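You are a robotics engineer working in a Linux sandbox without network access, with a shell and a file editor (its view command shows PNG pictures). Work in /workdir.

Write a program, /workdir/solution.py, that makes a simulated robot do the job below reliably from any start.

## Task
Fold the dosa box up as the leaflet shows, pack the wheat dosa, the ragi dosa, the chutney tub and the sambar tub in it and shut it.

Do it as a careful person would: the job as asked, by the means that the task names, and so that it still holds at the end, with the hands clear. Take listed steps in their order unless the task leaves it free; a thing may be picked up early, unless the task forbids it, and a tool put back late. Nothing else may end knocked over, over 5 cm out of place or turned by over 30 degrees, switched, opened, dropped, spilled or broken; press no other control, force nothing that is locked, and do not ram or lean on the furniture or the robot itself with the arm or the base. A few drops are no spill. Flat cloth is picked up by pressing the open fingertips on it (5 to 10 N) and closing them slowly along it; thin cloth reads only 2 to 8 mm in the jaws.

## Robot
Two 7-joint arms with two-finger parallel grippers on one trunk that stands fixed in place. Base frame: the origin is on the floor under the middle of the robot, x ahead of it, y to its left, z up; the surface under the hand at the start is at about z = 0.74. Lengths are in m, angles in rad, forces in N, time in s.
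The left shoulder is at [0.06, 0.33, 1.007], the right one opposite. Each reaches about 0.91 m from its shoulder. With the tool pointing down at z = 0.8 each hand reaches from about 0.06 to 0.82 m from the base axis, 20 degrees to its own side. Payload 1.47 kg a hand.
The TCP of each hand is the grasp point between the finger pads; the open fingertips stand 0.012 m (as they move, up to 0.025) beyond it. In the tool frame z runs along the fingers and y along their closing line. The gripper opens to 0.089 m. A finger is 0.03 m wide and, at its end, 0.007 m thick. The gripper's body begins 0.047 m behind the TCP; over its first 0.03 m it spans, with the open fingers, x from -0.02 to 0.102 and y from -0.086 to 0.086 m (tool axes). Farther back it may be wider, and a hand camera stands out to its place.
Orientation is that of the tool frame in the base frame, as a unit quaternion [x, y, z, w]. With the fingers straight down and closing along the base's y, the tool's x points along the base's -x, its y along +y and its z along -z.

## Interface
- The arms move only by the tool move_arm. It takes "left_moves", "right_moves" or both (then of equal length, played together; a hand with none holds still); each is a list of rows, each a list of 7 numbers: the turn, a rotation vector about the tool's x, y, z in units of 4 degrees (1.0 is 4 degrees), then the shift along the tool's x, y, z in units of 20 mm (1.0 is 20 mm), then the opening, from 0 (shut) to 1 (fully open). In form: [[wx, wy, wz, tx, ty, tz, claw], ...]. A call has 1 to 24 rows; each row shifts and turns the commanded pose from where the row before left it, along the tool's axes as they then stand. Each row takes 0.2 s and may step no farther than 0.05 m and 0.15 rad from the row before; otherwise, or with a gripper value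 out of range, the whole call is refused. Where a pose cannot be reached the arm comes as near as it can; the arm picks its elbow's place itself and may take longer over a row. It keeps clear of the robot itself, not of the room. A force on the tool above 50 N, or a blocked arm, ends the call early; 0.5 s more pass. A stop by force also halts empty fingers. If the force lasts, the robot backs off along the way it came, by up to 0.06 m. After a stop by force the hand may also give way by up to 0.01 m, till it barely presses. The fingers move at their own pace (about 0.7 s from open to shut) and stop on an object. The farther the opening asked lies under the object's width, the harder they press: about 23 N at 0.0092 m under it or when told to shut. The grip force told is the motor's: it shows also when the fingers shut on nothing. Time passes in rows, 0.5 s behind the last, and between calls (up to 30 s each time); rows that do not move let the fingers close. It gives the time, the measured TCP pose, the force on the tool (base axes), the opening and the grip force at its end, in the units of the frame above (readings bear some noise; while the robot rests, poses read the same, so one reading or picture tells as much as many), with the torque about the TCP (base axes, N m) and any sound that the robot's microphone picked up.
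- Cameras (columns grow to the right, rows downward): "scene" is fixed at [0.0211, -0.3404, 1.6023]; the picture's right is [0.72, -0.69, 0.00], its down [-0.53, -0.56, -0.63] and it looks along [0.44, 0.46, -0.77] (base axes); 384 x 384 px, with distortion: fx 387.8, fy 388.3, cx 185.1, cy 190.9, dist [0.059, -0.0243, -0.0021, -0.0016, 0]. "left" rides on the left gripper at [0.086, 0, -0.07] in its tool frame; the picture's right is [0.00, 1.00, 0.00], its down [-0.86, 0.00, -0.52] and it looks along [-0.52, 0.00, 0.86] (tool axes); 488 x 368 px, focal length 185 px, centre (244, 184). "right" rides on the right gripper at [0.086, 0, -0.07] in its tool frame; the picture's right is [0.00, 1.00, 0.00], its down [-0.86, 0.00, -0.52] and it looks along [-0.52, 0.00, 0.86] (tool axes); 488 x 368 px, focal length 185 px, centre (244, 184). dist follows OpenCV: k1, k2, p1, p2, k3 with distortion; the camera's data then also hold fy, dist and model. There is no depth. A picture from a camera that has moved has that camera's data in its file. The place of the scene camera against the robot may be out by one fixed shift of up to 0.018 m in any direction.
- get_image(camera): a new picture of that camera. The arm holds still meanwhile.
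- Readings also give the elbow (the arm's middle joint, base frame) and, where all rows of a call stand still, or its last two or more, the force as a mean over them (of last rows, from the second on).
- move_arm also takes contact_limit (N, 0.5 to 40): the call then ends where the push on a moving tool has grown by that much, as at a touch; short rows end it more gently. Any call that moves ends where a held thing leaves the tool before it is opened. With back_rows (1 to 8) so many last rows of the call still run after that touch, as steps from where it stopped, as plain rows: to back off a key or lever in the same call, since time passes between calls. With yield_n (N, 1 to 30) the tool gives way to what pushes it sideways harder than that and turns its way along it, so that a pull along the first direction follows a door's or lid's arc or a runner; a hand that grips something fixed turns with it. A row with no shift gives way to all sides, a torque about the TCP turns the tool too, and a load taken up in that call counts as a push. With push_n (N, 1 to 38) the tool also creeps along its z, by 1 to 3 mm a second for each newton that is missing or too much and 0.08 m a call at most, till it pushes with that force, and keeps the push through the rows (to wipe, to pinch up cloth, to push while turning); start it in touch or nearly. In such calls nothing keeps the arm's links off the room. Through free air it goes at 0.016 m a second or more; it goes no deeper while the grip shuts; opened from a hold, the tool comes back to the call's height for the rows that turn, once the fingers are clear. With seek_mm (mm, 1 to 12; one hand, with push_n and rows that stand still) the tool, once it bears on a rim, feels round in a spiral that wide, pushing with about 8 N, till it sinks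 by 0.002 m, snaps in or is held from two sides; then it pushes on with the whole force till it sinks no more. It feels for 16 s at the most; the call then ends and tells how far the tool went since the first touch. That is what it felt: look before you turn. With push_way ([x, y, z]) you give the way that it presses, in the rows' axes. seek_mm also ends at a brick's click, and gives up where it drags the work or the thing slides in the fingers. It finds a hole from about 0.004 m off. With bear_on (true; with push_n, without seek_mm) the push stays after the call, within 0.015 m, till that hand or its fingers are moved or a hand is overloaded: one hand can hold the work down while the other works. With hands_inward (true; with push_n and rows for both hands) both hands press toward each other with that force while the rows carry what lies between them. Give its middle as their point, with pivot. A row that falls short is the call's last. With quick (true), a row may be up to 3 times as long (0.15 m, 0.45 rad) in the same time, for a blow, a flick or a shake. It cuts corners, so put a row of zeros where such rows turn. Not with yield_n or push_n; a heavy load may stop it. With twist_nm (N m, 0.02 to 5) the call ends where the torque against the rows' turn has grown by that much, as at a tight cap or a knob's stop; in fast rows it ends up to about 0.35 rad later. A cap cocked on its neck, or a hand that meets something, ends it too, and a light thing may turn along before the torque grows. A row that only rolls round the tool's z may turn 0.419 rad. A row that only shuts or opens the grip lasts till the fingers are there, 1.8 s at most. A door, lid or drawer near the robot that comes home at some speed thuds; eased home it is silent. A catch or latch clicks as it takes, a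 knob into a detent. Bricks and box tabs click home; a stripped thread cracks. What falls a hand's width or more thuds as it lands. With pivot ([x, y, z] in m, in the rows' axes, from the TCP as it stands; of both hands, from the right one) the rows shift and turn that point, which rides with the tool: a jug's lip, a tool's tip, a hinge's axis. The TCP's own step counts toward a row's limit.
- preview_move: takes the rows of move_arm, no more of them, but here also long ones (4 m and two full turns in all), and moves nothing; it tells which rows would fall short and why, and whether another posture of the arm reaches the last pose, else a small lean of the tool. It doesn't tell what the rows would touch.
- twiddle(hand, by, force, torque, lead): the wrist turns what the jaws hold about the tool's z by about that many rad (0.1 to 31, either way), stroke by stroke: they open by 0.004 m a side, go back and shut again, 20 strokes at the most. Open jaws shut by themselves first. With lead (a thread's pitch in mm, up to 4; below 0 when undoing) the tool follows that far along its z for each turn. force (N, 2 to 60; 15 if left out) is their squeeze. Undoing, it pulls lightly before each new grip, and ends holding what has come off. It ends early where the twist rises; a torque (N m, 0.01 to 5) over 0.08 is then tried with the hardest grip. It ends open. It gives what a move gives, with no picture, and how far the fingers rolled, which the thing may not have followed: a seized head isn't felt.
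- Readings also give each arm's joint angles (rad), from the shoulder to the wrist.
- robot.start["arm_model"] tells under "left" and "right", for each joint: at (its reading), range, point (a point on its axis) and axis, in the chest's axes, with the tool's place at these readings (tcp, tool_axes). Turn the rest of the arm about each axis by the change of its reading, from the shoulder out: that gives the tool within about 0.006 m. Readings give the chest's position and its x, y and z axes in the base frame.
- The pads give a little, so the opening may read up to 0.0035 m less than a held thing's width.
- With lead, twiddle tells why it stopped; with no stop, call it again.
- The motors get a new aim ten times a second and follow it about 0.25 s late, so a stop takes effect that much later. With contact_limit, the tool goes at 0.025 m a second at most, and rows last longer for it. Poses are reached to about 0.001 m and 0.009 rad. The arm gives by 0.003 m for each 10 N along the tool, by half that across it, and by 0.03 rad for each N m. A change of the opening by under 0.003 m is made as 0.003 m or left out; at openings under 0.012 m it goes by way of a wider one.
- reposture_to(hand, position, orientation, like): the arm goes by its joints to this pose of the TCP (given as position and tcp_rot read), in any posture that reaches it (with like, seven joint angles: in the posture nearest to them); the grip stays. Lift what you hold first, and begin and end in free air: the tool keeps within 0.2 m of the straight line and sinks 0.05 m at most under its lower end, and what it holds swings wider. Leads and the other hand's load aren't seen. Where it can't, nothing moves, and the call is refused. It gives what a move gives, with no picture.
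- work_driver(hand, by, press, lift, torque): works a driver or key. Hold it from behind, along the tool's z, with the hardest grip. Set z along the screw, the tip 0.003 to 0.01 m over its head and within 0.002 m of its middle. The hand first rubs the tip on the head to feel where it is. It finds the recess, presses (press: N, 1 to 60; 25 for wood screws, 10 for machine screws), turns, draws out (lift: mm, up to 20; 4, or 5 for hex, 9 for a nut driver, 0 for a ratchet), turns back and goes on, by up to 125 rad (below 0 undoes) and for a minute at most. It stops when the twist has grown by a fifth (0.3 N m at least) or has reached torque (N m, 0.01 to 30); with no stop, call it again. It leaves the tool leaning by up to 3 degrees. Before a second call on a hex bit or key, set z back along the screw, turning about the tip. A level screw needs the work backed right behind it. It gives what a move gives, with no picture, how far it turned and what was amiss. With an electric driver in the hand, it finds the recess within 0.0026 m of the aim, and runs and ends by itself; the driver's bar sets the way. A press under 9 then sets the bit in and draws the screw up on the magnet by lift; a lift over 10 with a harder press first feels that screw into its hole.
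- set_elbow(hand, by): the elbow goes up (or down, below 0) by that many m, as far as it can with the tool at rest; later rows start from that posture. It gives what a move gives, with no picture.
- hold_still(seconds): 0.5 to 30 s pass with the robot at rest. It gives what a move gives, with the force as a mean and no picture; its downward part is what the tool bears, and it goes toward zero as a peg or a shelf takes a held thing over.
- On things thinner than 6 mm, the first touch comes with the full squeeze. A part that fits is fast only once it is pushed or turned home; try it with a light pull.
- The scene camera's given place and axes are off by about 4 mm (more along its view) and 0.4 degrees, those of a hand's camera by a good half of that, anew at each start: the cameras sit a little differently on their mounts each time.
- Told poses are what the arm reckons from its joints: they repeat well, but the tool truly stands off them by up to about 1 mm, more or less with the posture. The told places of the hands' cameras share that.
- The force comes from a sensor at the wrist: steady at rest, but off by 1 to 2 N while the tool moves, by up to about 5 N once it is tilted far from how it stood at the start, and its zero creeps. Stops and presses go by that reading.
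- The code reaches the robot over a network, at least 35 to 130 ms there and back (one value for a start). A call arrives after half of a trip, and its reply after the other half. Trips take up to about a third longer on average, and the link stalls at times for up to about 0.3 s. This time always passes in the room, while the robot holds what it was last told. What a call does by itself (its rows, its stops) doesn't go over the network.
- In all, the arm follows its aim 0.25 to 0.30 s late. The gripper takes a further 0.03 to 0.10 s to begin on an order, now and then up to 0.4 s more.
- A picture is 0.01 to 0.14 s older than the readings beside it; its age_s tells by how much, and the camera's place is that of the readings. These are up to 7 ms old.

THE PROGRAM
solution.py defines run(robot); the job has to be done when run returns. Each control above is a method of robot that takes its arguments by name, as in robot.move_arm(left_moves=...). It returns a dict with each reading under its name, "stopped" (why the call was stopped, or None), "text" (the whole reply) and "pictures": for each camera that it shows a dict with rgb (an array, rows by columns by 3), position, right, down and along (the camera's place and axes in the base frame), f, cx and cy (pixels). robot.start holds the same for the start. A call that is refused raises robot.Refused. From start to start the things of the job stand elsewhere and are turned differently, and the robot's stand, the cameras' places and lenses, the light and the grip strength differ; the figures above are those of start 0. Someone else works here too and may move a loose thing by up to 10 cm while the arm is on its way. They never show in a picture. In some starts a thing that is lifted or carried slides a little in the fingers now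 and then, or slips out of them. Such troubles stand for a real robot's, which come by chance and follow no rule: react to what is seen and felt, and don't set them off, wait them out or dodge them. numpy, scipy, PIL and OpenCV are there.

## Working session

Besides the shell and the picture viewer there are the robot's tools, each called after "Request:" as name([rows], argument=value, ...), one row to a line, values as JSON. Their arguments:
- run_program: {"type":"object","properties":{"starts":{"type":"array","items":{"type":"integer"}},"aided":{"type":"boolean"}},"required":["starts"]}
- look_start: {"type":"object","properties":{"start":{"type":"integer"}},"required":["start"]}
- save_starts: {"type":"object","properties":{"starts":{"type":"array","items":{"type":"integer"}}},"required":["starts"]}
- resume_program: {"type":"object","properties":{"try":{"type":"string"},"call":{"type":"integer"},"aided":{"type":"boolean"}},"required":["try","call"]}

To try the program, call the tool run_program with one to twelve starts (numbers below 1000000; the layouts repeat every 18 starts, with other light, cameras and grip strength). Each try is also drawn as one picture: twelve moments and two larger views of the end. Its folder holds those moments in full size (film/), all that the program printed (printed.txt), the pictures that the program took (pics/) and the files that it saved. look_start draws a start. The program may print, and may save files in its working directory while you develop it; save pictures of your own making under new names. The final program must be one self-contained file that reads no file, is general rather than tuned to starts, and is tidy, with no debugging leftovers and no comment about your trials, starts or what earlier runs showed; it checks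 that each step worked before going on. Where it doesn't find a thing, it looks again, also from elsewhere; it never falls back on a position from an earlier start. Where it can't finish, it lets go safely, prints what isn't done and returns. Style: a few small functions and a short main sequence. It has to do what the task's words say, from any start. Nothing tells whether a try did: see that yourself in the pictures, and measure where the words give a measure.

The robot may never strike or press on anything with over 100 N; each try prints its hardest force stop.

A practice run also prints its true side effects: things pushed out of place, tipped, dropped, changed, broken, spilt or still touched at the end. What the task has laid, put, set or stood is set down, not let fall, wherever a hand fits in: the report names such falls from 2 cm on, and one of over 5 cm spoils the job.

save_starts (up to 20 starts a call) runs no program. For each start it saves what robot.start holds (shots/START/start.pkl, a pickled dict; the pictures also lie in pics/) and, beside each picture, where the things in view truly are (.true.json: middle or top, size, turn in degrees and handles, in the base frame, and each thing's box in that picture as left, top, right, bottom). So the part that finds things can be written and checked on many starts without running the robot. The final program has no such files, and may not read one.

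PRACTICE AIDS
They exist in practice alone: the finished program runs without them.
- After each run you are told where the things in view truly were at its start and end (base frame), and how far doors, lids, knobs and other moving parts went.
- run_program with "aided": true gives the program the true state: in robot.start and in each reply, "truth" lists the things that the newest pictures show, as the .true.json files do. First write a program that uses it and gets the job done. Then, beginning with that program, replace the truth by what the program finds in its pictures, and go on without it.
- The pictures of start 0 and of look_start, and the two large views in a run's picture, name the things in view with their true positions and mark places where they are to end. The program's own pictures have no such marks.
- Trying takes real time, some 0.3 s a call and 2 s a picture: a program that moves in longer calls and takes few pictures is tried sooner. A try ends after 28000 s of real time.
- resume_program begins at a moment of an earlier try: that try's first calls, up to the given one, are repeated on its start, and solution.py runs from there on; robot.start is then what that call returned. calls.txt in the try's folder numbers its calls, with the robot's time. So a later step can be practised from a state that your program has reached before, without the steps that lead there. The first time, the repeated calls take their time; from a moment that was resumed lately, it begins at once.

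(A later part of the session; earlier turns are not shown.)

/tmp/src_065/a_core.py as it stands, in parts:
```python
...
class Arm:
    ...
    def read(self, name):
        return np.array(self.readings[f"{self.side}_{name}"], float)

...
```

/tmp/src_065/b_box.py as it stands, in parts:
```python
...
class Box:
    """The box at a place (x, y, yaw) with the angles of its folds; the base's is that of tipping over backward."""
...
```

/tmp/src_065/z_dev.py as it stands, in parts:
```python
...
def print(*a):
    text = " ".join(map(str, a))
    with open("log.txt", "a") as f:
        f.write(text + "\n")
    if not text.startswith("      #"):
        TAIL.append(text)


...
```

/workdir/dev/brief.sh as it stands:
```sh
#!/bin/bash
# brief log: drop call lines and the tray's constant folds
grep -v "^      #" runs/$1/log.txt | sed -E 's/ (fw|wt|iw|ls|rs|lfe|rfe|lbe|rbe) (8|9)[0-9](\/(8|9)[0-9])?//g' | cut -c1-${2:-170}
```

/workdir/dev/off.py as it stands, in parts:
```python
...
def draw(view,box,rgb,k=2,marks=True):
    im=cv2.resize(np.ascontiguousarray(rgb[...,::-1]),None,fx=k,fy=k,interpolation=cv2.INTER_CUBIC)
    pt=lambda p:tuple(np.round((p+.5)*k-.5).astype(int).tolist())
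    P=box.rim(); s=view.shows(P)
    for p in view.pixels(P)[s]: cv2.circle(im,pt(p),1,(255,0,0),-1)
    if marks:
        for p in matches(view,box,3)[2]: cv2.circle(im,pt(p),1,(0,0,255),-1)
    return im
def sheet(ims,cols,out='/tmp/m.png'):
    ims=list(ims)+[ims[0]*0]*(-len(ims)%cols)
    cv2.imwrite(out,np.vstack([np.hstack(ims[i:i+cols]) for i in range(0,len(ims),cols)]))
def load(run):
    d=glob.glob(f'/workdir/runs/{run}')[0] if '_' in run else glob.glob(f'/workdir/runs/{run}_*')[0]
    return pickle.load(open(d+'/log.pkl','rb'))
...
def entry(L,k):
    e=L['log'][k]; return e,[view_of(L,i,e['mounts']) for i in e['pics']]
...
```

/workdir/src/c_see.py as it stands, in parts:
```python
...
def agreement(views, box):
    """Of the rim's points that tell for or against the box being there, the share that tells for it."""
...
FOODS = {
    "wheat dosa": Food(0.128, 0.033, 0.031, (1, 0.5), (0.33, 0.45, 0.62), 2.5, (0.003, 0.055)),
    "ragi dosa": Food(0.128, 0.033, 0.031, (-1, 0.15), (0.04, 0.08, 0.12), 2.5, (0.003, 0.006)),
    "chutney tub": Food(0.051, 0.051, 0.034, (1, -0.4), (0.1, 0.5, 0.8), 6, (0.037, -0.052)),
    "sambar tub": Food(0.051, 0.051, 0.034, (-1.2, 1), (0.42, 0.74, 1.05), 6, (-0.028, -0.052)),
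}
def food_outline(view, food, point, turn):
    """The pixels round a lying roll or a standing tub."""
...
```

```bash
cd /workdir && dev/brief.sh 069_start255 200 | tail -60
```

```text
  #361 food[59] ragi dosa None true ([0.374, -0.143, 0.765], -20.0, 0)
  #361 food[60] chutney tub None true ([0.359, -0.039, 0.767], -18.0, 0)
  #361 food[61] sambar tub None true ([0.445, -0.067, 0.767], -18.0, 0)
  #373 t727 track[62] (0.365 0.186 21.6) err [-0.4 -1.1 -0.4] TIP 0 bw 36/35 l -3 f 62 lw 90/91 rw 90
  #374 food[63] wheat dosa (array([0.406, 0.003, 0.75 ]), 162) true ([0.35, 0.24, 0.758], 22.0, 0)
  #375 food[64] wheat dosa (array([0.406, 0.002, 0.75 ]), 168) true ([0.35, 0.24, 0.758], 22.0, 0)
  #380 food[65] wheat dosa None true ([0.35, 0.24, 0.758], 22.0, 0)
  #382 food[66] wheat dosa (array([0.361, 0.243, 0.743]), 23) true ([0.35, 0.24, 0.758], 22.0, 0)
  #383 food[67] ragi dosa (array([ 0.372, -0.143,  0.75 ]), 161) true ([0.374, -0.143, 0.765], -20.0, 0)
  #383 food[68] chutney tub (array([ 0.361, -0.044,  0.75 ]), 57) true ([0.359, -0.039, 0.767], -18.0, 0)
  #383 food[69] sambar tub (array([ 0.446, -0.069,  0.75 ]), 150) true ([0.445, -0.067, 0.767], -18.0, 0)
  #387 food[70] wheat dosa (array([0.347, 0.238, 0.743]), 22) true ([0.35, 0.24, 0.758], 22.0, 0)
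  #387 food[71] ragi dosa None true ([0.374, -0.143, 0.765], -20.0, 0)
  #387 food[72] chutney tub None true ([0.359, -0.039, 0.767], -18.0, 0)
  #387 food[73] sambar tub None true ([0.445, -0.067, 0.767], -18.0, 0)
  #399 t761 track[74] (0.365 0.186 21.7) err [-0.4 -1.1 -0.3] TIP 0 bw 37/35 l -3 f 62 lw 90/91 rw 90
  #400 food[75] wheat dosa (array([0.403, 0.005, 0.75 ]), 168) true ([0.35, 0.241, 0.758], 22.0, 0)
  #401 food[76] wheat dosa (array([0.349, 0.241, 0.743]), 22) true ([0.35, 0.241, 0.758], 22.0, 0)
  #406 food[77] wheat dosa (array([0.347, 0.24 , 0.743]), 22) true ([0.35, 0.241, 0.758], 22.0, 0)
  #406 food[78] ragi dosa None true ([0.374, -0.143, 0.765], -20.0, 0)
  #406 food[79] chutney tub None true ([0.359, -0.039, 0.767], -18.0, 0)
  #406 food[80] sambar tub None true ([0.445, -0.067, 0.767], -18.0, 0)
  #418 t785 track[81] (0.365 0.186 21.7) err [-0.5 -0.9 -0.3] TIP 0 bw 37/35 l -3 f 62 lw 90/91 rw 90
  #419 food[82] wheat dosa (array([0.408, 0.001, 0.75 ]), 164) true ([0.35, 0.239, 0.758], 22.0, 0)
  #420 food[83] wheat dosa (array([0.348, 0.238, 0.743]), 22) true ([0.35, 0.239, 0.758], 22.0, 0)
  #425 food[84] wheat dosa (array([0.348, 0.237, 0.743]), 22) true ([0.35, 0.239, 0.758], 22.0, 0)
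  #425 food[85] ragi dosa None true ([0.374, -0.143, 0.765], -20.0, 0)
  #425 food[86] chutney tub None true ([0.359, -0.039, 0.767], -18.0, 0)
  #425 food[87] sambar tub None true ([0.445, -0.067, 0.767], -18.0, 0)
  #437 t808 track[88] (0.365 0.186 21.8) err [ 0.  -0.9 -0.2] TIP 0 bw 37/35 l -4 f 62 lw 90/91 rw 90
  #438 food[89] wheat dosa (array([0.404, 0.003, 0.75 ]), 168) true ([0.351, 0.239, 0.758], 22.0, 0)
  #439 food[90] wheat dosa (array([0.406, 0.003, 0.75 ]), 168) true ([0.351, 0.239, 0.758], 22.0, 0)
  #444 food[91] wheat dosa None true ([0.351, 0.239, 0.758], 22.0, 0)
  #446 food[92] wheat dosa (array([0.36 , 0.242, 0.743]), 22) true ([0.351, 0.239, 0.758], 22.0, 0)
  #447 food[93] ragi dosa (array([ 0.373, -0.143,  0.75 ]), 160) true ([0.374, -0.143, 0.765], -20.0, 0)
  #447 food[94] chutney tub (array([ 0.361, -0.043,  0.75 ]), 78) true ([0.359, -0.039, 0.767], -18.0, 0)
  #447 food[95] sambar tub (array([ 0.446, -0.068,  0.75 ]), 147) true ([0.445, -0.067, 0.767], -18.0, 0)
  #451 food[96] wheat dosa (array([0.348, 0.238, 0.743]), 22) true ([0.351, 0.239, 0.758], 22.0, 0)
  #451 food[97] ragi dosa None true ([0.374, -0.143, 0.765], -20.0, 0)
  #451 food[98] chutney tub None true ([0.359, -0.039, 0.767], -18.0, 0)
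  #451 food[99] sambar tub None true ([0.445, -0.067, 0.767], -18.0, 0)
  #463 t841 track[100] (0.366 0.186 21.5) err [ 0.3 -0.9 -0.5] TIP 0 bw 37/35 l -4 f 62 lw 90/91 rw 91
  #464 food[101] wheat dosa (array([0.404, 0.002, 0.75 ]), 167) true ([0.35, 0.239, 0.758], 22.0, 0)
  #465 food[102] wheat dosa (array([0.409, 0.   , 0.75 ]), 167) true ([0.35, 0.239, 0.758], 22.0, 0)
  #470 food[103] wheat dosa None true ([0.35, 0.239, 0.758], 22.0, 0)
  #472 food[104] wheat dosa (array([0.363, 0.243, 0.743]), 23) true ([0.35, 0.239, 0.758], 22.0, 0)
  #473 food[105] ragi dosa (array([ 0.373, -0.143,  0.75 ]), 161) true ([0.374, -0.143, 0.765], -20.0, 0)
  #473 food[106] chutney tub (array([ 0.361, -0.044,  0.75 ]), 57) true ([0.359, -0.039, 0.767], -18.0, 0)
  #473 food[107] sambar tub (array([ 0.446, -0.069,  0.75 ]), 146) true ([0.445, -0.067, 0.767], -18.0, 0)
  #477 food[108] wheat dosa (array([0.347, 0.238, 0.743]), 22) true ([0.35, 0.239, 0.758], 22.0, 0)
  #477 food[109] ragi dosa None true ([0.374, -0.143, 0.765], -20.0, 0)
  #477 food[110] chutney tub None true ([0.359, -0.039, 0.767], -18.0, 0)
  #477 food[111] sambar tub None true ([0.445, -0.067, 0.767], -18.0, 0)
  #481 food[112] wheat dosa (array([0.348, 0.238, 0.743]), 22) true ([0.35, 0.239, 0.758], 22.0, 0)
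  #481 food[113] ragi dosa None true ([0.374, -0.143, 0.765], -20.0, 0)
  #481 food[114] chutney tub None true ([0.359, -0.039, 0.767], -18.0, 0)
  #481 food[115] sambar tub None true ([0.445, -0.067, 0.767], -18.0, 0)
  #493 t876 track[116] (0.365 0.186 21.7) err [-0.4 -1.1 -0.3] TIP 0 bw 38/35 l -4 f 62 lw 90/91 rw 91
  #494 food[117] wheat dosa (array([0.404, 0.003, 0.75 ]), 168) true ([0.35, 0.24, 0.758], 22.0, 0)
STOPPED: the wheat dosa does not get into the box
```

```bash
cd /workdir && dev/brief.sh 069_start264 200 | tail -32; echo ------; dev/brief.sh 069_start259 200 | tail -16
```

```text
  #393 food[69] ragi dosa None true ([0.354, 0.142, 0.758], 17.0, 0)
  #393 food[70] chutney tub None true ([0.391, 0.092, 0.76], -130.0, 0)
  #405 t746 track[71] (0.351 0.132 16.0) err [ 2.6  2.8 -1. ] TIP 0 bw 34/35 l -2 f 60 lw 90 rw 93
  #406 food[72] sambar tub (array([0.339, 0.078, 0.743]), 43) true ([0.337, 0.074, 0.76], -131.0, 0)
  #410 t750 track[73] (0.349 0.133 16.4) err [ 1.   3.7 -0.6] TIP 0 bw 35/35 l -1 f 60 lw 89 rw 93
  #411 food[74] wheat dosa (array([0.34 , 0.194, 0.743]), 15) true ([0.341, 0.19, 0.758], 16.0, 0)
  #412 food[75] ragi dosa (array([0.352, 0.147, 0.743]), 17) true ([0.354, 0.142, 0.758], 17.0, 0)
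  #413 food[76] chutney tub (array([0.394, 0.096, 0.743]), 13) true ([0.391, 0.092, 0.76], -130.0, 0)
  #414 food[77] sambar tub (array([0.338, 0.078, 0.743]), 146) true ([0.337, 0.074, 0.76], -131.0, 0)
== 4 shut the lid (#414 t750)
  #419 t756 track[78] (0.349 0.129 16.8) err [-0.   0.1 -0.2] TIP 0 bw 34 l -0/-1 f 60/59 lw 88/88 rw 90/90
 > Shut : left -90 aid 180  (#419)
  #422 t759 track[79] (0.350 0.129 16.9) err [ 1.3 -0.  -0.1] TIP 0 bw 34 l 0/-1 f 59/59 lw 88/88 rw 90
   !! track the box is not where it was
  #443 t818 track[80] (0.345 0.128 16.9) err [ 1.6  0.4 -0.1] TIP 0 bw 89 l 92/94 f 88/86 lw 88/88 rw 88/90
Trying again: the box is not where it was
  #447 t832 survey[81] (0.344 0.128 16.9) err [ 0.6  0.5 -0.1] TIP 0 bw 87/88 l 87/94 f 88/86 lw 84/88 rw 88
  #451 t848 track[82] (0.346 0.129 15.5) err [ 2.1  1.6 -1.5] TIP 0 bw 88 l 89/94 f 88/86 lw 84/88 rw 88/90
 > Shut : left 90 aid 180  (#451)
   !! track the box is not where it was
  #454 t851 track[83] (0.346 0.129 15.5) err [ 1.1  1.9 -1.5] TIP 0 bw 88 l 89/94 f 88/86 lw 84/88 rw 88/90
Trying again: the box is not where it was
  #459 t862 survey[84] (0.347 0.128 16.9) err [ 0.6 -0.4 -0.1] TIP 0 bw 87/87 l 88/94 f 88/86 lw 82/88 rw 89
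   !! track the box is not where it was
  #463 t878 track[85] (0.347 0.128 16.9) err [ 0.6 -0.4 -0.1] TIP 0 bw 87 l 88/94 f 88/86 lw 82/88 rw 89/90
Trying again: the box is not where it was
  #467 t886 survey[86] (0.346 0.128 16.9) err [ 0.3 -0.2 -0.1] TIP 0 bw 87/87 l 88/94 f 88/86 lw 81/88 rw 89
   !! track the box is not where it was
  #471 t902 track[87] (0.346 0.128 16.9) err [ 0.3 -0.2 -0.1] TIP 0 bw 87 l 88/94 f 88/86 lw 81/88 rw 89/90
Trying again: the box is not where it was
  #475 t911 survey[88] (0.346 0.128 16.8) err [ 0.3 -0.3 -0.2] TIP 0 bw 87/87 l 87/94 f 88/86 lw 81/88 rw 89
STOPPED: the card does not stay as it is folded
------
  #423 t802 track[74] (0.401 0.182 29.8) err [ 1.8 -2.2 -0.2] TIP 0 bw 35/35 l 0 f 61 lw 92 rw 90
  #424 food[75] sambar tub (array([0.408, 0.125, 0.743]), 29) true ([0.402, 0.124, 0.76], -140.0, 0)
  #428 t807 track[76] (0.400 0.182 30.0) err [ 1.3 -2.2 -0. ] TIP 0 bw 35/35 l 0 f 61 lw 92 rw 90
  #429 food[77] wheat dosa (array([0.374, 0.233, 0.743]), 31) true ([0.372, 0.234, 0.758], 31.0, 0)
  #430 food[78] ragi dosa (array([0.402, 0.192, 0.743]), 29) true ([0.401, 0.192, 0.758], 29.0, 0)
  #431 food[79] chutney tub (array([0.458, 0.153, 0.743]), 120) true ([0.453, 0.152, 0.76], 42.0, 0)
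  #432 food[80] sambar tub (array([0.407, 0.124, 0.743]), 120) true ([0.402, 0.124, 0.76], -140.0, 0)
== 4 shut the lid (#432 t807)
  #437 t813 track[81] (0.399 0.184 30.1) err [1.  0.1 0.1] TIP 0 bw 35 l -1/-1 f 61/62 lw 89/90 rw 89/88
 > Shut : left -90 aid 180  (#437)
  #440 t816 track[82] (0.399 0.185 30.0) err [ 1.5  1.1 -0. ] TIP 0 bw 35 l -1/-1 f 61/62 lw 88 rw 88/88
  #457 t859 track[83] (0.393 0.180 31.0) err [0.3 0.5 1. ] TIP 0 bw 87 l 89/92 f 88/88 lw 88/89 rw 87/88
  #461 t876 track[84] (0.391 0.181 29.6) err [-0.5  2.2 -0.4] TIP 0 bw 87 l 89/92 f 88/88 lw 88/89 rw 87/88
 > Press : left 180 aid None  (#461)
  #466 t883 track[85] (0.392 0.181 29.6) err [-0.1  2.4 -0.4] TIP 0 bw 87 l 92/92 f 88/88 lw 88/89 rw 87/88
== finished (#466 t883) mounts [array([ 1.8, -1.1, -1.5,  4.2,  2.6, -2. ]), array([-1.6, -0.1, -0.8, -1.6, -1.5, -1.2])]
```

```bash
cd /workdir && tail -75 runs/069_start269/log.txt | cut -c1-200; sed -n 120,191p src/z_dev.py
```

```text
 > Crease right wing: right (False, 0) aid ((0.2275, 0.045), 90)  (#232)
      #233 l [228.3  49.9  32.1] [-0.4 -0.1  0.4] w 0.0 g 19.9 o [ 0. -0. -0.]
      #234 l [226.8  48.8  28.9] [-2.4 -5.2 34.4] w 0.0 g 22.0 o [ 0. -0.  0.]
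      #235 l [226.7  48.5  28.8] [ 1.2  1.1 30.7] w 0.0 g 21.5 o [ 0. -0. -0.]
      #236 l [226.8  48.4  28.8] [-0.5  0.8 34. ] w 0.0 g 22.0 o [ 0. -0. -0.]
      #237 l [226.6  48.3  28.8] [ 1.1  3.  32.5] w 0.0 g 22.2 o [ 0. -0.  0.]
  #238 t486 track[32] (0.481 0.325 -64.8) err [-0.2 -2.7  0.4] TIP 39/38 fw 90 wt 90/90 iw 90 bw 39/38 ls 90/89 lfe 90 lbe 83/85 lw 90/90 rs 90/90 rfe 90 rbe 83/85
      #239 r [ 228.6 -162.6   28.9] [0.  0.3 0.1] w 49.6 g 0.0 o [ 1.  3. 33.]
      #240 r [ 228.7 -162.4   25.5] [0.  0.3 0. ] w 49.6 g 0.1 o [ 1.  3. 32.]
Trying again: the fingers did not come down on the table
      #241 r [ 228.  -162.2  159. ] [ 0.  -0.2 -0.1] w 49.6 g 0.1 o [ 1.  3. 33.]
      #242 l [225.7  47.1  63.8] [-0.  -0.1 -0.1] w 0.0 g 20.1 o [ 0. -0. -0.]
      #243 l [225.7  46.5 160.1] [-0.1 -0.3  0.1] w 0.0 g 20.2 o [ 0. -0. -0.]
      #244 l [225.1  46.5 195.7] [-0.2 -0.1  0. ] w 0.0 g 21.1 o [-0. -0. -0.]
      #245 r [ 228.3 -161.6  196.2] [ 0.3 -0.1 -0.1] w 49.6 g 0.0 o [-0. -0. -0.]
      #249 r [ 427.5 -324.9  339.9] [0.3 0.2 0. ] w 0.0 g 20.0 o [-0. -0.  0.]
  #251 t510 survey[33] (0.482 0.325 -65.1)  TIP 37 fw 90/89 wt 90/90 iw 90/90 bw 37 ls 90/89 lfe 90/90 lbe 84 lw 90 rs 90/90 rfe 90/90 rbe 83/85 rw -0/0
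      #255 r [ 227.6 -160.2  194.5] [ 0.1 -0.4 -0.3] w 49.6 g 0.0 o [-0. -0.  0.]
  #256 t528 track[34] (0.483 0.326 -65.2) err [ 0.1 -1.   0. ] TIP 38/38 fw 90 wt 90/90 iw 90 bw 38/38 ls 90/89 lfe 90 lbe 84/85 lw 90/90 rs 90/90 rfe 90 rbe 84/85 rw 0/0
 > Crease right wing: right (True, 0) aid ((0.2, 0.045), 135)  (#256)
      #257 l [194.9  49.4  33.2] [-0.  -0.1  0.5] w 0.0 g 20.0 o [ 0. -0. -0.]
      #258 l [193.7  47.8  29. ] [-1.1 -4.5 34.6] w 0.0 g 22.2 o [ 0. -0. -0.]
      #259 l [193.6  47.5  29. ] [ 2.1  1.7 31.5] w 0.0 g 21.8 o [ 0. -0. -0.]
      #260 l [193.7  47.4  29. ] [-0.3  1.1 33.6] w 0.0 g 21.7 o [ 0. -0. -0.]
      #261 l [193.6  47.3  29. ] [ 1.1  3.4 32.5] w 0.0 g 22.1 o [ 0. -0. -0.]
  #262 t536 track[35] (0.483 0.326 -65.2) err [ 0.2 -0.9  0. ] TIP 38/38 fw 90 wt 90/90 iw 90 bw 38/38 ls 90/89 lfe 90 lbe 84/85 lw 90/90 rs 90/90 rfe 90 rbe 84/85 rw -0/0
      #263 r [ 228.5 -162.4   27.5] [ 0.  -0.1 -0.1] w 49.6 g 0.0 o [ 1.  3. 33.]
      #264 r [ 228.9 -162.8   25.7] [ 0.4 -0.2  0.2] w 49.6 g 0.4 o [ 1.  3. 32.]
Trying again: the fingers did not come down on the table
      #265 r [ 229.2 -160.9  158.9] [ 0.1 -0.2 -0.3] w 49.6 g 0.1 o [ 1.  3. 33.]
      #266 l [191.5  46.8  64.6] [-0.1 -0.   0. ] w 0.0 g 20.3 o [ 0. -0. -0.]
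      #267 l [191.5  45.9 159.2] [-0.5 -0.1  0.1] w 0.0 g 20.0 o [ 0. -0. -0.]
      #268 l [190.4  46.  194.6] [-0.1 -0.6 -0.5] w 0.0 g 19.8 o [-0. -0. -0.]
      #269 r [ 229.1 -160.8  195. ] [ 0.   0.  -0.3] w 49.6 g 0.0 o [-0. -0. -0.]
      #273 r [ 429.7 -323.1  340.1] [ 0.1  0.2 -0.4] w 0.0 g 21.9 o [-0. -0. -0.]
  #275 t560 survey[36] (0.482 0.325 -65.2)  TIP 37 fw 90/89 wt 90/90 iw 90/90 bw 37 ls 90/89 lfe 90/90 lbe 85 lw 90 rs 90/90 rfe 90/90 rbe 84/85 rw -0/0
      #280 r [ 227.2 -159.8  193.6] [ 0.1 -0.2  0.2] w 50.3 g 0.1 o [ 0.  0. -0.]
  #281 t578 track[37] (0.480 0.325 -64.7) err [-0.1 -2.6  0.5] TIP 38/37 fw 90 wt 90/90 iw 90 bw 38/38 ls 90/89 lfe 90 lbe 85/85 lw 90/90 rs 90/90 rfe 90 rbe 84/85 rw 0/0
 > Crease right wing: right (False, 0) aid ((0.2275, 0.045), 90)  (#281)
      #282 l [226.9  51.9  32.2] [0.  0.  0.4] w 0.0 g 19.8 o [ 0. -0.  0.]
      #283 l [226.   50.5  28.9] [-2.6 -4.8 34.6] w 0.0 g 21.7 o [ 0. -0.  0.]
      #284 l [225.8  50.3  28.9] [ 1.2  1.5 30.5] w 0.0 g 22.1 o [ 0. -0.  0.]
      #285 l [225.8  50.2  28.8] [-0.4  1.  33.8] w 0.0 g 22.1 o [ 0. -0.  0.]
      #286 l [225.8  50.   28.8] [ 1.2  3.2 32.7] w 0.0 g 22.2 o [ 0. -0.  0.]
  #287 t586 track[38] (0.480 0.325 -64.7) err [-0.2 -2.5  0.5] TIP 38/37 fw 90 wt 90 iw 90 bw 38/37 ls 90/89 lfe 90 lbe 85/85 lw 90/90 rs 90/90 rfe 90 rbe 84/85 rw -1/0
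      #288 r [ 227.3 -161.3   28.4] [0.2 0.2 0.1] w 50.3 g 0.0 o [ 1.  3. 33.]
      #289 r [ 227.3 -162.6   25.4] [-0.1 -0.2 -0.2] w 50.3 g 0.0 o [ 1.  3. 33.]
Trying again: the fingers did not come down on the table
      #290 r [ 228.5 -160.7  158.6] [ 0.3 -0.3 -0.3] w 50.3 g 0.1 o [ 1.  3. 33.]
      #291 l [223.7  50.1  63.4] [-0.6  0.1 -0.5] w 0.0 g 20.2 o [ 0. -0. -0.]
      #292 l [223.4  49.4 159.4] [-0.1 -0.3 -0.3] w 0.0 g 20.4 o [ 0. -0. -0.]
      #293 l [223.4  50.1 196.9] [-0.2 -0.1  0.1] w 0.0 g 19.9 o [ 0. -0. -0.]
      #294 r [ 228.7 -160.2  195.1] [-0.  -0.3 -0.3] w 50.3 g 0.1 o [-0.  0.  0.]
      #298 r [ 427.4 -323.4  340. ] [0.2 0.  0.1] w 0.0 g 22.4 o [-0. -0. -0.]
  #303 t622 survey[39] (0.482 0.325 -65.1) err [ 0.5 -1.1  0.1] TIP 37/37 fw 90/89 wt 90/90 iw 90/90 bw 37/37 ls 90/89 lfe 90/90 lbe 84 lw 90/90 rs 90/90 rfe 90/90 rbe 83/85 rw 0/0
      #306 r [ 227.4 -159.6  193.5] [ 0.2 -0.1  0. ] w 50.0 g 0.0 o [-0.  0. -0.]
  #307 t629 track[40] (0.482 0.326 -65.2) err [ 0.2 -0.6  0. ] TIP 38/37 fw 90 wt 90/90 iw 90 bw 38/37 ls 90/89 lfe 90 lbe 84/85 lw 90/90 rs 90/90 rfe 90 rbe 84/85 rw 0/0
 > Crease right wing: right (True, 0) aid ((0.2, 0.045), 90)  (#307)
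      #308 l [199.   50.9  33.6] [-0.   0.1 -0.1] w 0.0 g 20.0 o [ 0. -0.  0.]
      #309 l [197.6  49.1  29. ] [-3.2 -5.7 35.1] w 0.0 g 22.0 o [ 0.  0. -0.]
      #310 l [197.5  48.8  28.9] [ 1.6  1.7 30.5] w 0.0 g 21.7 o [ 0.  0. -0.]
      #311 l [197.6  48.8  28.9] [-1.6  0.1 34.9] w 0.0 g 22.0 o [ 0.  0. -0.]
      #312 l [197.4  48.6  28.8] [ 1.6  3.7 32.4] w 0.0 g 21.5 o [0. 0. 0.]
  #313 t637 track[41] (0.482 0.326 -65.2) err [ 0.2 -0.6  0. ] TIP 38/37 fw 90 wt 90/90 iw 90 bw 38/37 ls 90/89 lfe 90 lbe 84/85 lw 90/90 rs 90/90 rfe 90 rbe 84/85 rw 0/0
      #314 r [ 228.9 -162.4   28. ] [-0.1  0.4 -0.2] w 50.0 g 0.1 o [ 2.  3. 33.]
      #315 r [ 229.  -161.5   25.5] [-0.5 -0.3  0.9] w 50.0 g 0.1 o [ 2.  4. 32.]
Trying again: the fingers did not come down on the table
      #316 r [ 229.1 -160.8  158.6] [0.2 0.1 0. ] w 50.0 g 0.1 o [ 2.  3. 33.]
      #317 l [195.4  49.1  64.1] [ 0.   0.  -0.5] w 0.0 g 19.8 o [ 0.  0. -0.]
      #318 l [196.2  49.1 160.3] [-0.1 -0.  -0.2] w 0.0 g 19.8 o [ 0.  0. -0.]
      #319 l [196.5  48.4 195. ] [-0.1  0.2 -0.3] w 0.0 g 20.2 o [ 0.  0. -0.]
      #320 r [ 229.1 -160.   194.1] [ 0.2 -0.2 -0.1] w 50.0 g 0.0 o [-0.  0. -0.]
      #324 r [ 430.  -321.8  339.8] [ 0.2  0.  -0.2] w 0.0 g 21.8 o [-0.  0. -0.]
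  #326 t662 survey[42] (0.481 0.325 -65.1)  TIP 37 fw 90/89 wt 90/90 iw 90/90 bw 37 ls 90/89 lfe 90/90 lbe 84 lw 90 rs 90/90 rfe 90/90 rbe 83/85 rw 1/0
STOPPED: the card does not stay as it is folded

def told(f):
    def g(cell, move):
        out = f(cell, move)
        print(" > %s %s: %s %s aid %s  (#%d)" % (type(move).__name__, getattr(move, "name", getattr(move, "half", getattr(move, "goal", ""))), out[0].side, out[1], out[2], SPY[0].n))
        return out
    return g


def spied(f):
    def g(cell, view, food):
        out = f(cell, view, food)
        name = [k for k in FOODS if FOODS[k] is food][0]
        t = PICS[-1]["truth"].get(name)
        LOG.append(dict(tag="food", name=name, pics=[len(PICS) - 1], mounts={arm.side: arm.mount.copy() for arm in cell.arms}, prior=(cell.box.place, cell.box.folds)))
        print("  #%d food[%d] %s" % (SPY[0].n, len(LOG) - 1, name), out and (np.round(out[0], 3), round(out[1])), "true", t and (t["centre"], t["yaw"], t["tilt"]))
        if CHEAT:
            return t and (np.r_[t["centre"][:2], t["foot_top_z"][0] + 0.0003], t["yaw"])
        return out
    return g


spot_food = spied(spot_food)
track, survey, take_up = watched(track, "track"), watched(survey, "survey"), told(take_up)
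STEPS["find the blank"] = watched(get_bearings, "bearings")
SPY, CELL = [], []


def state_of(cell):
    return dict(n=SPY[0].n, box=(cell.box.place, cell.box.folds), room=cell.room and vars(cell.room),
                arms=[(a.mount, a.aim.w) for a in cell.arms], white=[a.white for a in cell.arms], start={k: SPY[0].start[k] for k in ("arm_model", "chest axes", "chest position")})


def run(robot):
    saved = pickle.loads(zlib.decompress(base64.b64decode(STATE))) if STATE else None
    SPY[:] = [Spy(robot, {**robot.start, **(saved["start"] if saved else {})}, saved["n"] if saved else 0)]
    cell = Cell(SPY[0])
    CELL[:] = [cell]
    del LOG[:], PICS[:]
    if saved:
        cell.box = Box(*saved["box"])
        cell.room = Room.__new__(Room)
        vars(cell.room).update(saved["room"])
        vars(cell.room).setdefault("things", np.minimum(cell.room.board, cell.room.tall))
        for a, (mount, w) in zip(cell.arms, saved["arms"]):
            a.mount, a.aim = mount, a.aim._replace(w=w)
        for a, white in zip(cell.arms, saved.get('white', ())):
            a.white = white
    states = {}
    try:
        if 'script' in globals():
            script(cell)
        for k, (what, step) in enumerate(STEPS.items()):
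            if FIRST <= k <= LAST:
                states[k] = state_of(cell)
                print("== %d %s (#%d t%.0f)" % (k, what, SPY[0].n, SPY[0].t))
                step(cell)
        states[LAST + 1] = state_of(cell)
        print("== finished (#%d t%.0f)" % (SPY[0].n, SPY[0].t), "mounts", [np.round(a.mount * 1000, 1) for a in cell.arms])
    except (Trouble, robot.Refused) as e:
        print("STOPPED:", e)
        try:
            let_go(cell)
        except Exception as e:
            print("let_go failed", e)
    except Exception:
        print(traceback.format_exc())
    finally:
        builtins.print("\n".join([t[:90] for t in TAIL if t.startswith(("Trying", "   !!"))][:5] + [TAIL[-1][-600:]]))
        for p in PICS:
            p["picture"] = {**p["picture"], "rgb": cv2.imencode(".png", np.asarray(p["picture"]["rgb"]))[1]}
        pickle.dump(dict(log=LOG, pics=PICS, states=states, start={k: v for k, v in SPY[0].start.items() if k not in ("pictures",)}), open("log.pkl", "wb"))
```

```bash
cd /workdir && grep -n -A12 "> Crease" runs/069_start269/log.txt | grep -v "l \[.*g 2[0-9]\|r \[.*g 2[0-9]\|g 19" | cut -c1-130 | head -60; grep -A14 "> Crease right wing" runs/067_start251/log.txt | cut -c1-130; sed -n 238,242p runs/069_start269/calls.txt | cut -c1-400
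```

```text
9: > Crease left side: left (True, 0.035) aid ((0.05, -0.04), 315)  (#20)
13-  #24 t41 track[3] (0.519 0.201 -27.8) err [-1.4  0.2  0.2] 
14-      #25 l [-36.3 175.9  28.5] [-0.1  0.   0.1] w 49.6 g 0.1 o [-2. -2. 34.]
15-      #26 l [-36.2 175.5  22.7] [ 0.  -0.1  0.2] w 49.6 g 0.0 o [-2. -2. 33.]
16-      #27 l [-35.4 168.9  22.8] [-0.1  0.2  0.5] w 49.6 g 0.1 o [-2. -2. 33.]
17-      #28 l [-35.4 164.9  23. ] [-0.6  9.4  1.2] w 49.6 g 0.4 o [-2. -3. 34.]
18-      #29 l [-35.  163.1  25.2] [-3.2  9.4  0.6] w 50.0 g 0.9 o [-2. -4. 34.]
19-      #30 l [-32.7 162.7  25.4] [-1.8 10.6  1.4] w 49.2 g 0.0 o [-2. -4. 35.]
20-      #31 l [-35.4 147.5  53. ] [-1.9  6.9  0.7] w 49.2 g 0.0 o [-2. -4. 34.]
21-      #32 l [-33.   82.3  49.1] [-2.4  9.9 10. ] w 50.7 g 2.9 o [-2. -4. 34.]
--
41: > Crease right side: right (True, 0) aid ((-0.05, 0.04), 135)  (#59)
46-  #64 t126 track[9] (0.510 0.202 -30.0) err [ 0.4 -0.7 -0.2] ls 87/86 lfe -13/-12 lbe -12/-12
47-      #65 r [  -1.6 -175.2   27.4] [ 0.4  0.2 -0.4] w 50.0 g 0.1 o [-0.  3. 32.]
48-      #66 r [   0.5 -175.8   23.2] [ 0.3  0.1 -0.5] w 50.0 g 0.0 o [-0.  3. 32.]
49-      #67 r [   0.8 -168.    24. ] [ 0.2  0.1 -0.4] w 50.0 g 0.1 o [ 0.  3. 31.]
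50-      #68 r [   1.7 -165.1   23.3] [ -0.4 -12.8   5.9] w 50.3 g 0.9 o [ 0.  3. 31.]
51-      #69 r [  -0.4 -164.6   25.7] [  1.3 -10.9   5.2] w 50.7 g 2.4 o [-0.  3. 32.]
52-      #70 r [  -3.2 -164.4   25.3] [  0.4 -10.6   3.2] w 50.0 g 0.2 o [-0.  4. 31.]
53-      #71 r [   0.5 -151.    52.3] [ 1.2 -7.1  0.1] w 49.6 g 0.1 o [-0.  4. 32.]
--
100: > Crease front wall: left (False, 0) aid ((0.04, -0.04), 225)  (#129)
103-  #132 t276 track[18] (0.507 0.199 -29.4) err [ 1.6 -0.9 -0.3] ls 87/86 lfe 86/86 lbe 85/84 rs 87/87 rfe 83/84 rbe 84/84
104-      #133 l [-213.2   -1.8   27.4] [0.5 0.2 0. ] w 50.0 g 0.1 o [ 2.  1. 31.]
105-      #134 l [-213.6   -1.3   22.8] [0.2 0.2 0. ] w 50.0 g 0.1 o [ 2.  1. 30.]
106-      #135 l [-206.7   -0.4   22.8] [ 0.1 -0.  -0.1] w 50.0 g 0.2 o [ 2.  1. 30.]
107-      #136 l [-205.2   -0.9   22.8] [-8.9  1.3  4.4] w 50.3 g 0.3 o [ 2.  1. 30.]
108-      #137 l [-204.8    2.4   27.6] [-6.   0.4  2. ] w 50.0 g 0.0 o [ 2.  1. 30.]
109-      #138 l [-204.2    5.    27.4] [-5.1  0.3  1. ] w 50.3 g 0.3 o [ 2.  0. 32.]
110-      #139 l [-174.1    0.6   88.4] [-1.6  0.1 -1.1] w 50.0 g 0.1 o [ 2.  1. 32.]
111-      #140 l [-103.     0.6  116.6] [-1.4  0.   0.3] w 50.0 g 0.1 o [ 2.  1. 32.]
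112-      #142 l [-203.4    0.7  133.8] [ 0.2  0.3 -0.3] w 50.0 g 0.1 o [ 2.  1. 32.]
--
167: > Crease left wing: left (False, 0) aid ((0.2275, -0.045), 315)  (#206)
171-  #210 t431 track[29] (0.483 0.326 -65.0) err [-0.7 -1.5  0.2] TIP 38/39 fw 90 wt 90 iw 90 bw 38/38 ls 90/89 lfe 90 lbe 84/85 
172-      #211 l [225.9 160.6  27.4] [ 0.  -0.1 -0.7] w 50.0 g 0.2 o [-0. -3. 33.]
173-      #212 l [226.8 160.7  22.4] [-0.2  0.6  1.1] w 50.0 g 0.2 o [-0. -3. 33.]
174-      #213 l [226.8 155.   22.6] [-0.   0.1 -0.2] w 50.0 g 0.2 o [-0. -3. 34.]
175-      #214 l [226.  154.3  23.3] [ 1.3  8.3 -0.7] w 49.6 g 0.1 o [-0. -3. 34.]
176-      #215 l [227.4 153.9  25.3] [ 1.7  9.  -1.4] w 49.6 g 0.0 o [-0. -3. 33.]
177-      #216 l [229.5 153.3  25.2] [ 1.3  7.6 -1.1] w 50.0 g 0.2 o [-0. -3. 34.]
178-      #217 l [226.6 142.2  46.2] [-0.1  5.5 -1.6] w 49.6 g 0.1 o [-0. -3. 34.]
179-      #218 l [227.9  86.7  40.6] [-1.4  2.1  3.5] w 50.3 g 0.7 o [-0. -3. 33.]
--
190: > Crease right wing: right (False, 0) aid ((0.2275, 0.045), 90)  (#232)
196-  #238 t486 track[32] (0.481 0.325 -64.8) err [-0.2 -2.7  0.4] TIP 39/38 fw 90 wt 90/90 iw 90 bw 39/38 ls 90/89 lfe 90 lbe 83/
197-      #239 r [ 228.6 -162.6   28.9] [0.  0.3 0.1] w 49.6 g 0.0 o [ 1.  3. 33.]
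198-      #240 r [ 228.7 -162.4   25.5] [0.  0.3 0. ] w 49.6 g 0.1 o [ 1.  3. 32.]
199-Trying again: the fingers did not come down on the table
200-      #241 r [ 228.  -162.2  159. ] [ 0.  -0.2 -0.1] w 49.6 g 0.1 o [ 1.  3. 33.]
--
209: > Crease right wing: right (True, 0) aid ((0.2, 0.045), 135)  (#256)
215-  #262 t536 track[35] (0.483 0.326 -65.2) err [ 0.2 -0.9  0. ] TIP 38/38 fw 90 wt 90/90 iw 90 bw 38/38 ls 90/89 lfe 90 lbe 84/
216-      #263 r [ 228.5 -162.4   27.5] [ 0.  -0.1 -0.1] w 49.6 g 0.0 o [ 1.  3. 33.]
217-      #264 r [ 228.9 -162.8   25.7] [ 0.4 -0.2  0.2] w 49.6 g 0.4 o [ 1.  3. 32.]
218-Trying again: the fingers did not come down on the table
219-      #265 r [ 229.2 -160.9  158.9] [ 0.1 -0.2 -0.3] w 49.6 g 0.1 o [ 1.  3. 33.]
--
228: > Crease right wing: right (False, 0) aid ((0.2275, 0.045), 90)  (#281)
234-  #287 t586 track[38] (0.480 0.325 -64.7) err [-0.2 -2.5  0.5] TIP 38/37 fw 90 wt 90 iw 90 bw 38/37 ls 90/89 lfe 90 lbe 85/85 
 > Crease right wing: right (False, 0) aid ((0.2275, 0.045), 90)  (#232)
      #233 l [227.3  51.   32.2] [ 0.1 -0.2 -0.6] w 0.0 g 22.9 o [ 0.  0. -0.]
      #234 l [225.3  50.1  29.3] [-3.5 -5.3 35.5] w 0.0 g 21.5 o [ 0. -0. -0.]
      #235 l [225.2  49.9  29.3] [-0.2 -0.4 32.1] w 0.0 g 21.5 o [ 0. -0. -0.]
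      #236 l [225.1  49.7  29.2] [ 1.7  2.6 31.9] w 0.0 g 22.0 o [0. 0. 0.]
  #237 t496 track[32] (0.461 0.332 -62.2) err [-0.1 -1.6  0.5] TIP 37/37 fw 90 wt 90/90 iw 90 bw 37/37 ls 90/89 lfe 90 lbe 84/85 l
      #238 r [ 227.7 -161.7   27.6] [-0.   0.1 -0.3] w 49.6 g 0.0 o [ 2.  2. 32.]
      #239 r [ 228.7 -162.2   22.7] [-0.2 -0.1  0.1] w 49.6 g 0.1 o [ 2.  3. 32.]
      #240 r [ 228.5 -153.8   22.5] [0.2 0.4 1.3] w 49.6 g 0.6 o [ 2.  3. 32.]
      #241 r [ 227.8 -152.4   22.5] [ 1.  -9.8  7.3] w 50.0 g 1.2 o [ 2.  3. 31.]
      #242 r [ 225.6 -152.6   24.7] [ 0.4 -6.5  4.3] w 50.0 g 0.6 o [ 2.  3. 32.]
      #243 r [ 222.2 -151.7   24.5] [ 0.1 -7.6  3.9] w 50.0 g 0.3 o [ 2.  3. 31.]
      #244 r [ 226.8 -144.8   42. ] [  0.9 -10.3  -0.4] w 49.2 g 0.1 o [ 2.  3. 32.]
      #245 r [227.  -80.2  44.7] [ 0.4 -3.4  1.9] w 49.6 g 0.4 o [ 1.  2. 34.]
      #247 r [ 228.  -143.1   77.2] [-0.   0.1  0.1] w 49.6 g 0.1 o [ 1.  2. 34.]
238 486.4 s get_image
239 488.1 s move_arm
240 489.8 s move_arm
241 492.0 s move_arm
242 494.7 s move_arm
```

```bash
cd /workdir && cat > /tmp/a.py <<'E'
exec(open('/workdir/dev/off.py').read())
ims=[]
L=load('069_start269'); e,vs=entry(L,32); ims.append(draw(vs[0],Box(*e['post']),vs[0].rgb))
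L=load('069_start255'); e,vs=entry(L,63); v=vs[0]; im=cv2.resize(np.ascontiguousarray(v.rgb[...,::-1]),None,fx=2,fy=2)
o=food_outline(v,FOODS['wheat dosa'],np.array([.406,.003,.75]),162); cv2.polylines(im,[np.round(o*2).astype(np.int32)],True,(0,0,255),1); ims.append(im)
L=load('069_start264'); e,vs=entry(L,80)
for v in vs: ims.append(draw(v,Box(*e['post']),v.rgb)); print(agreement([v],Box(*e['post'])))
sheet(ims,2)
E
OMP_NUM_THREADS=1 python /tmp/a.py
```

```text
0.3819444444444444
0.8584070796460177
0.6886792452830188
```

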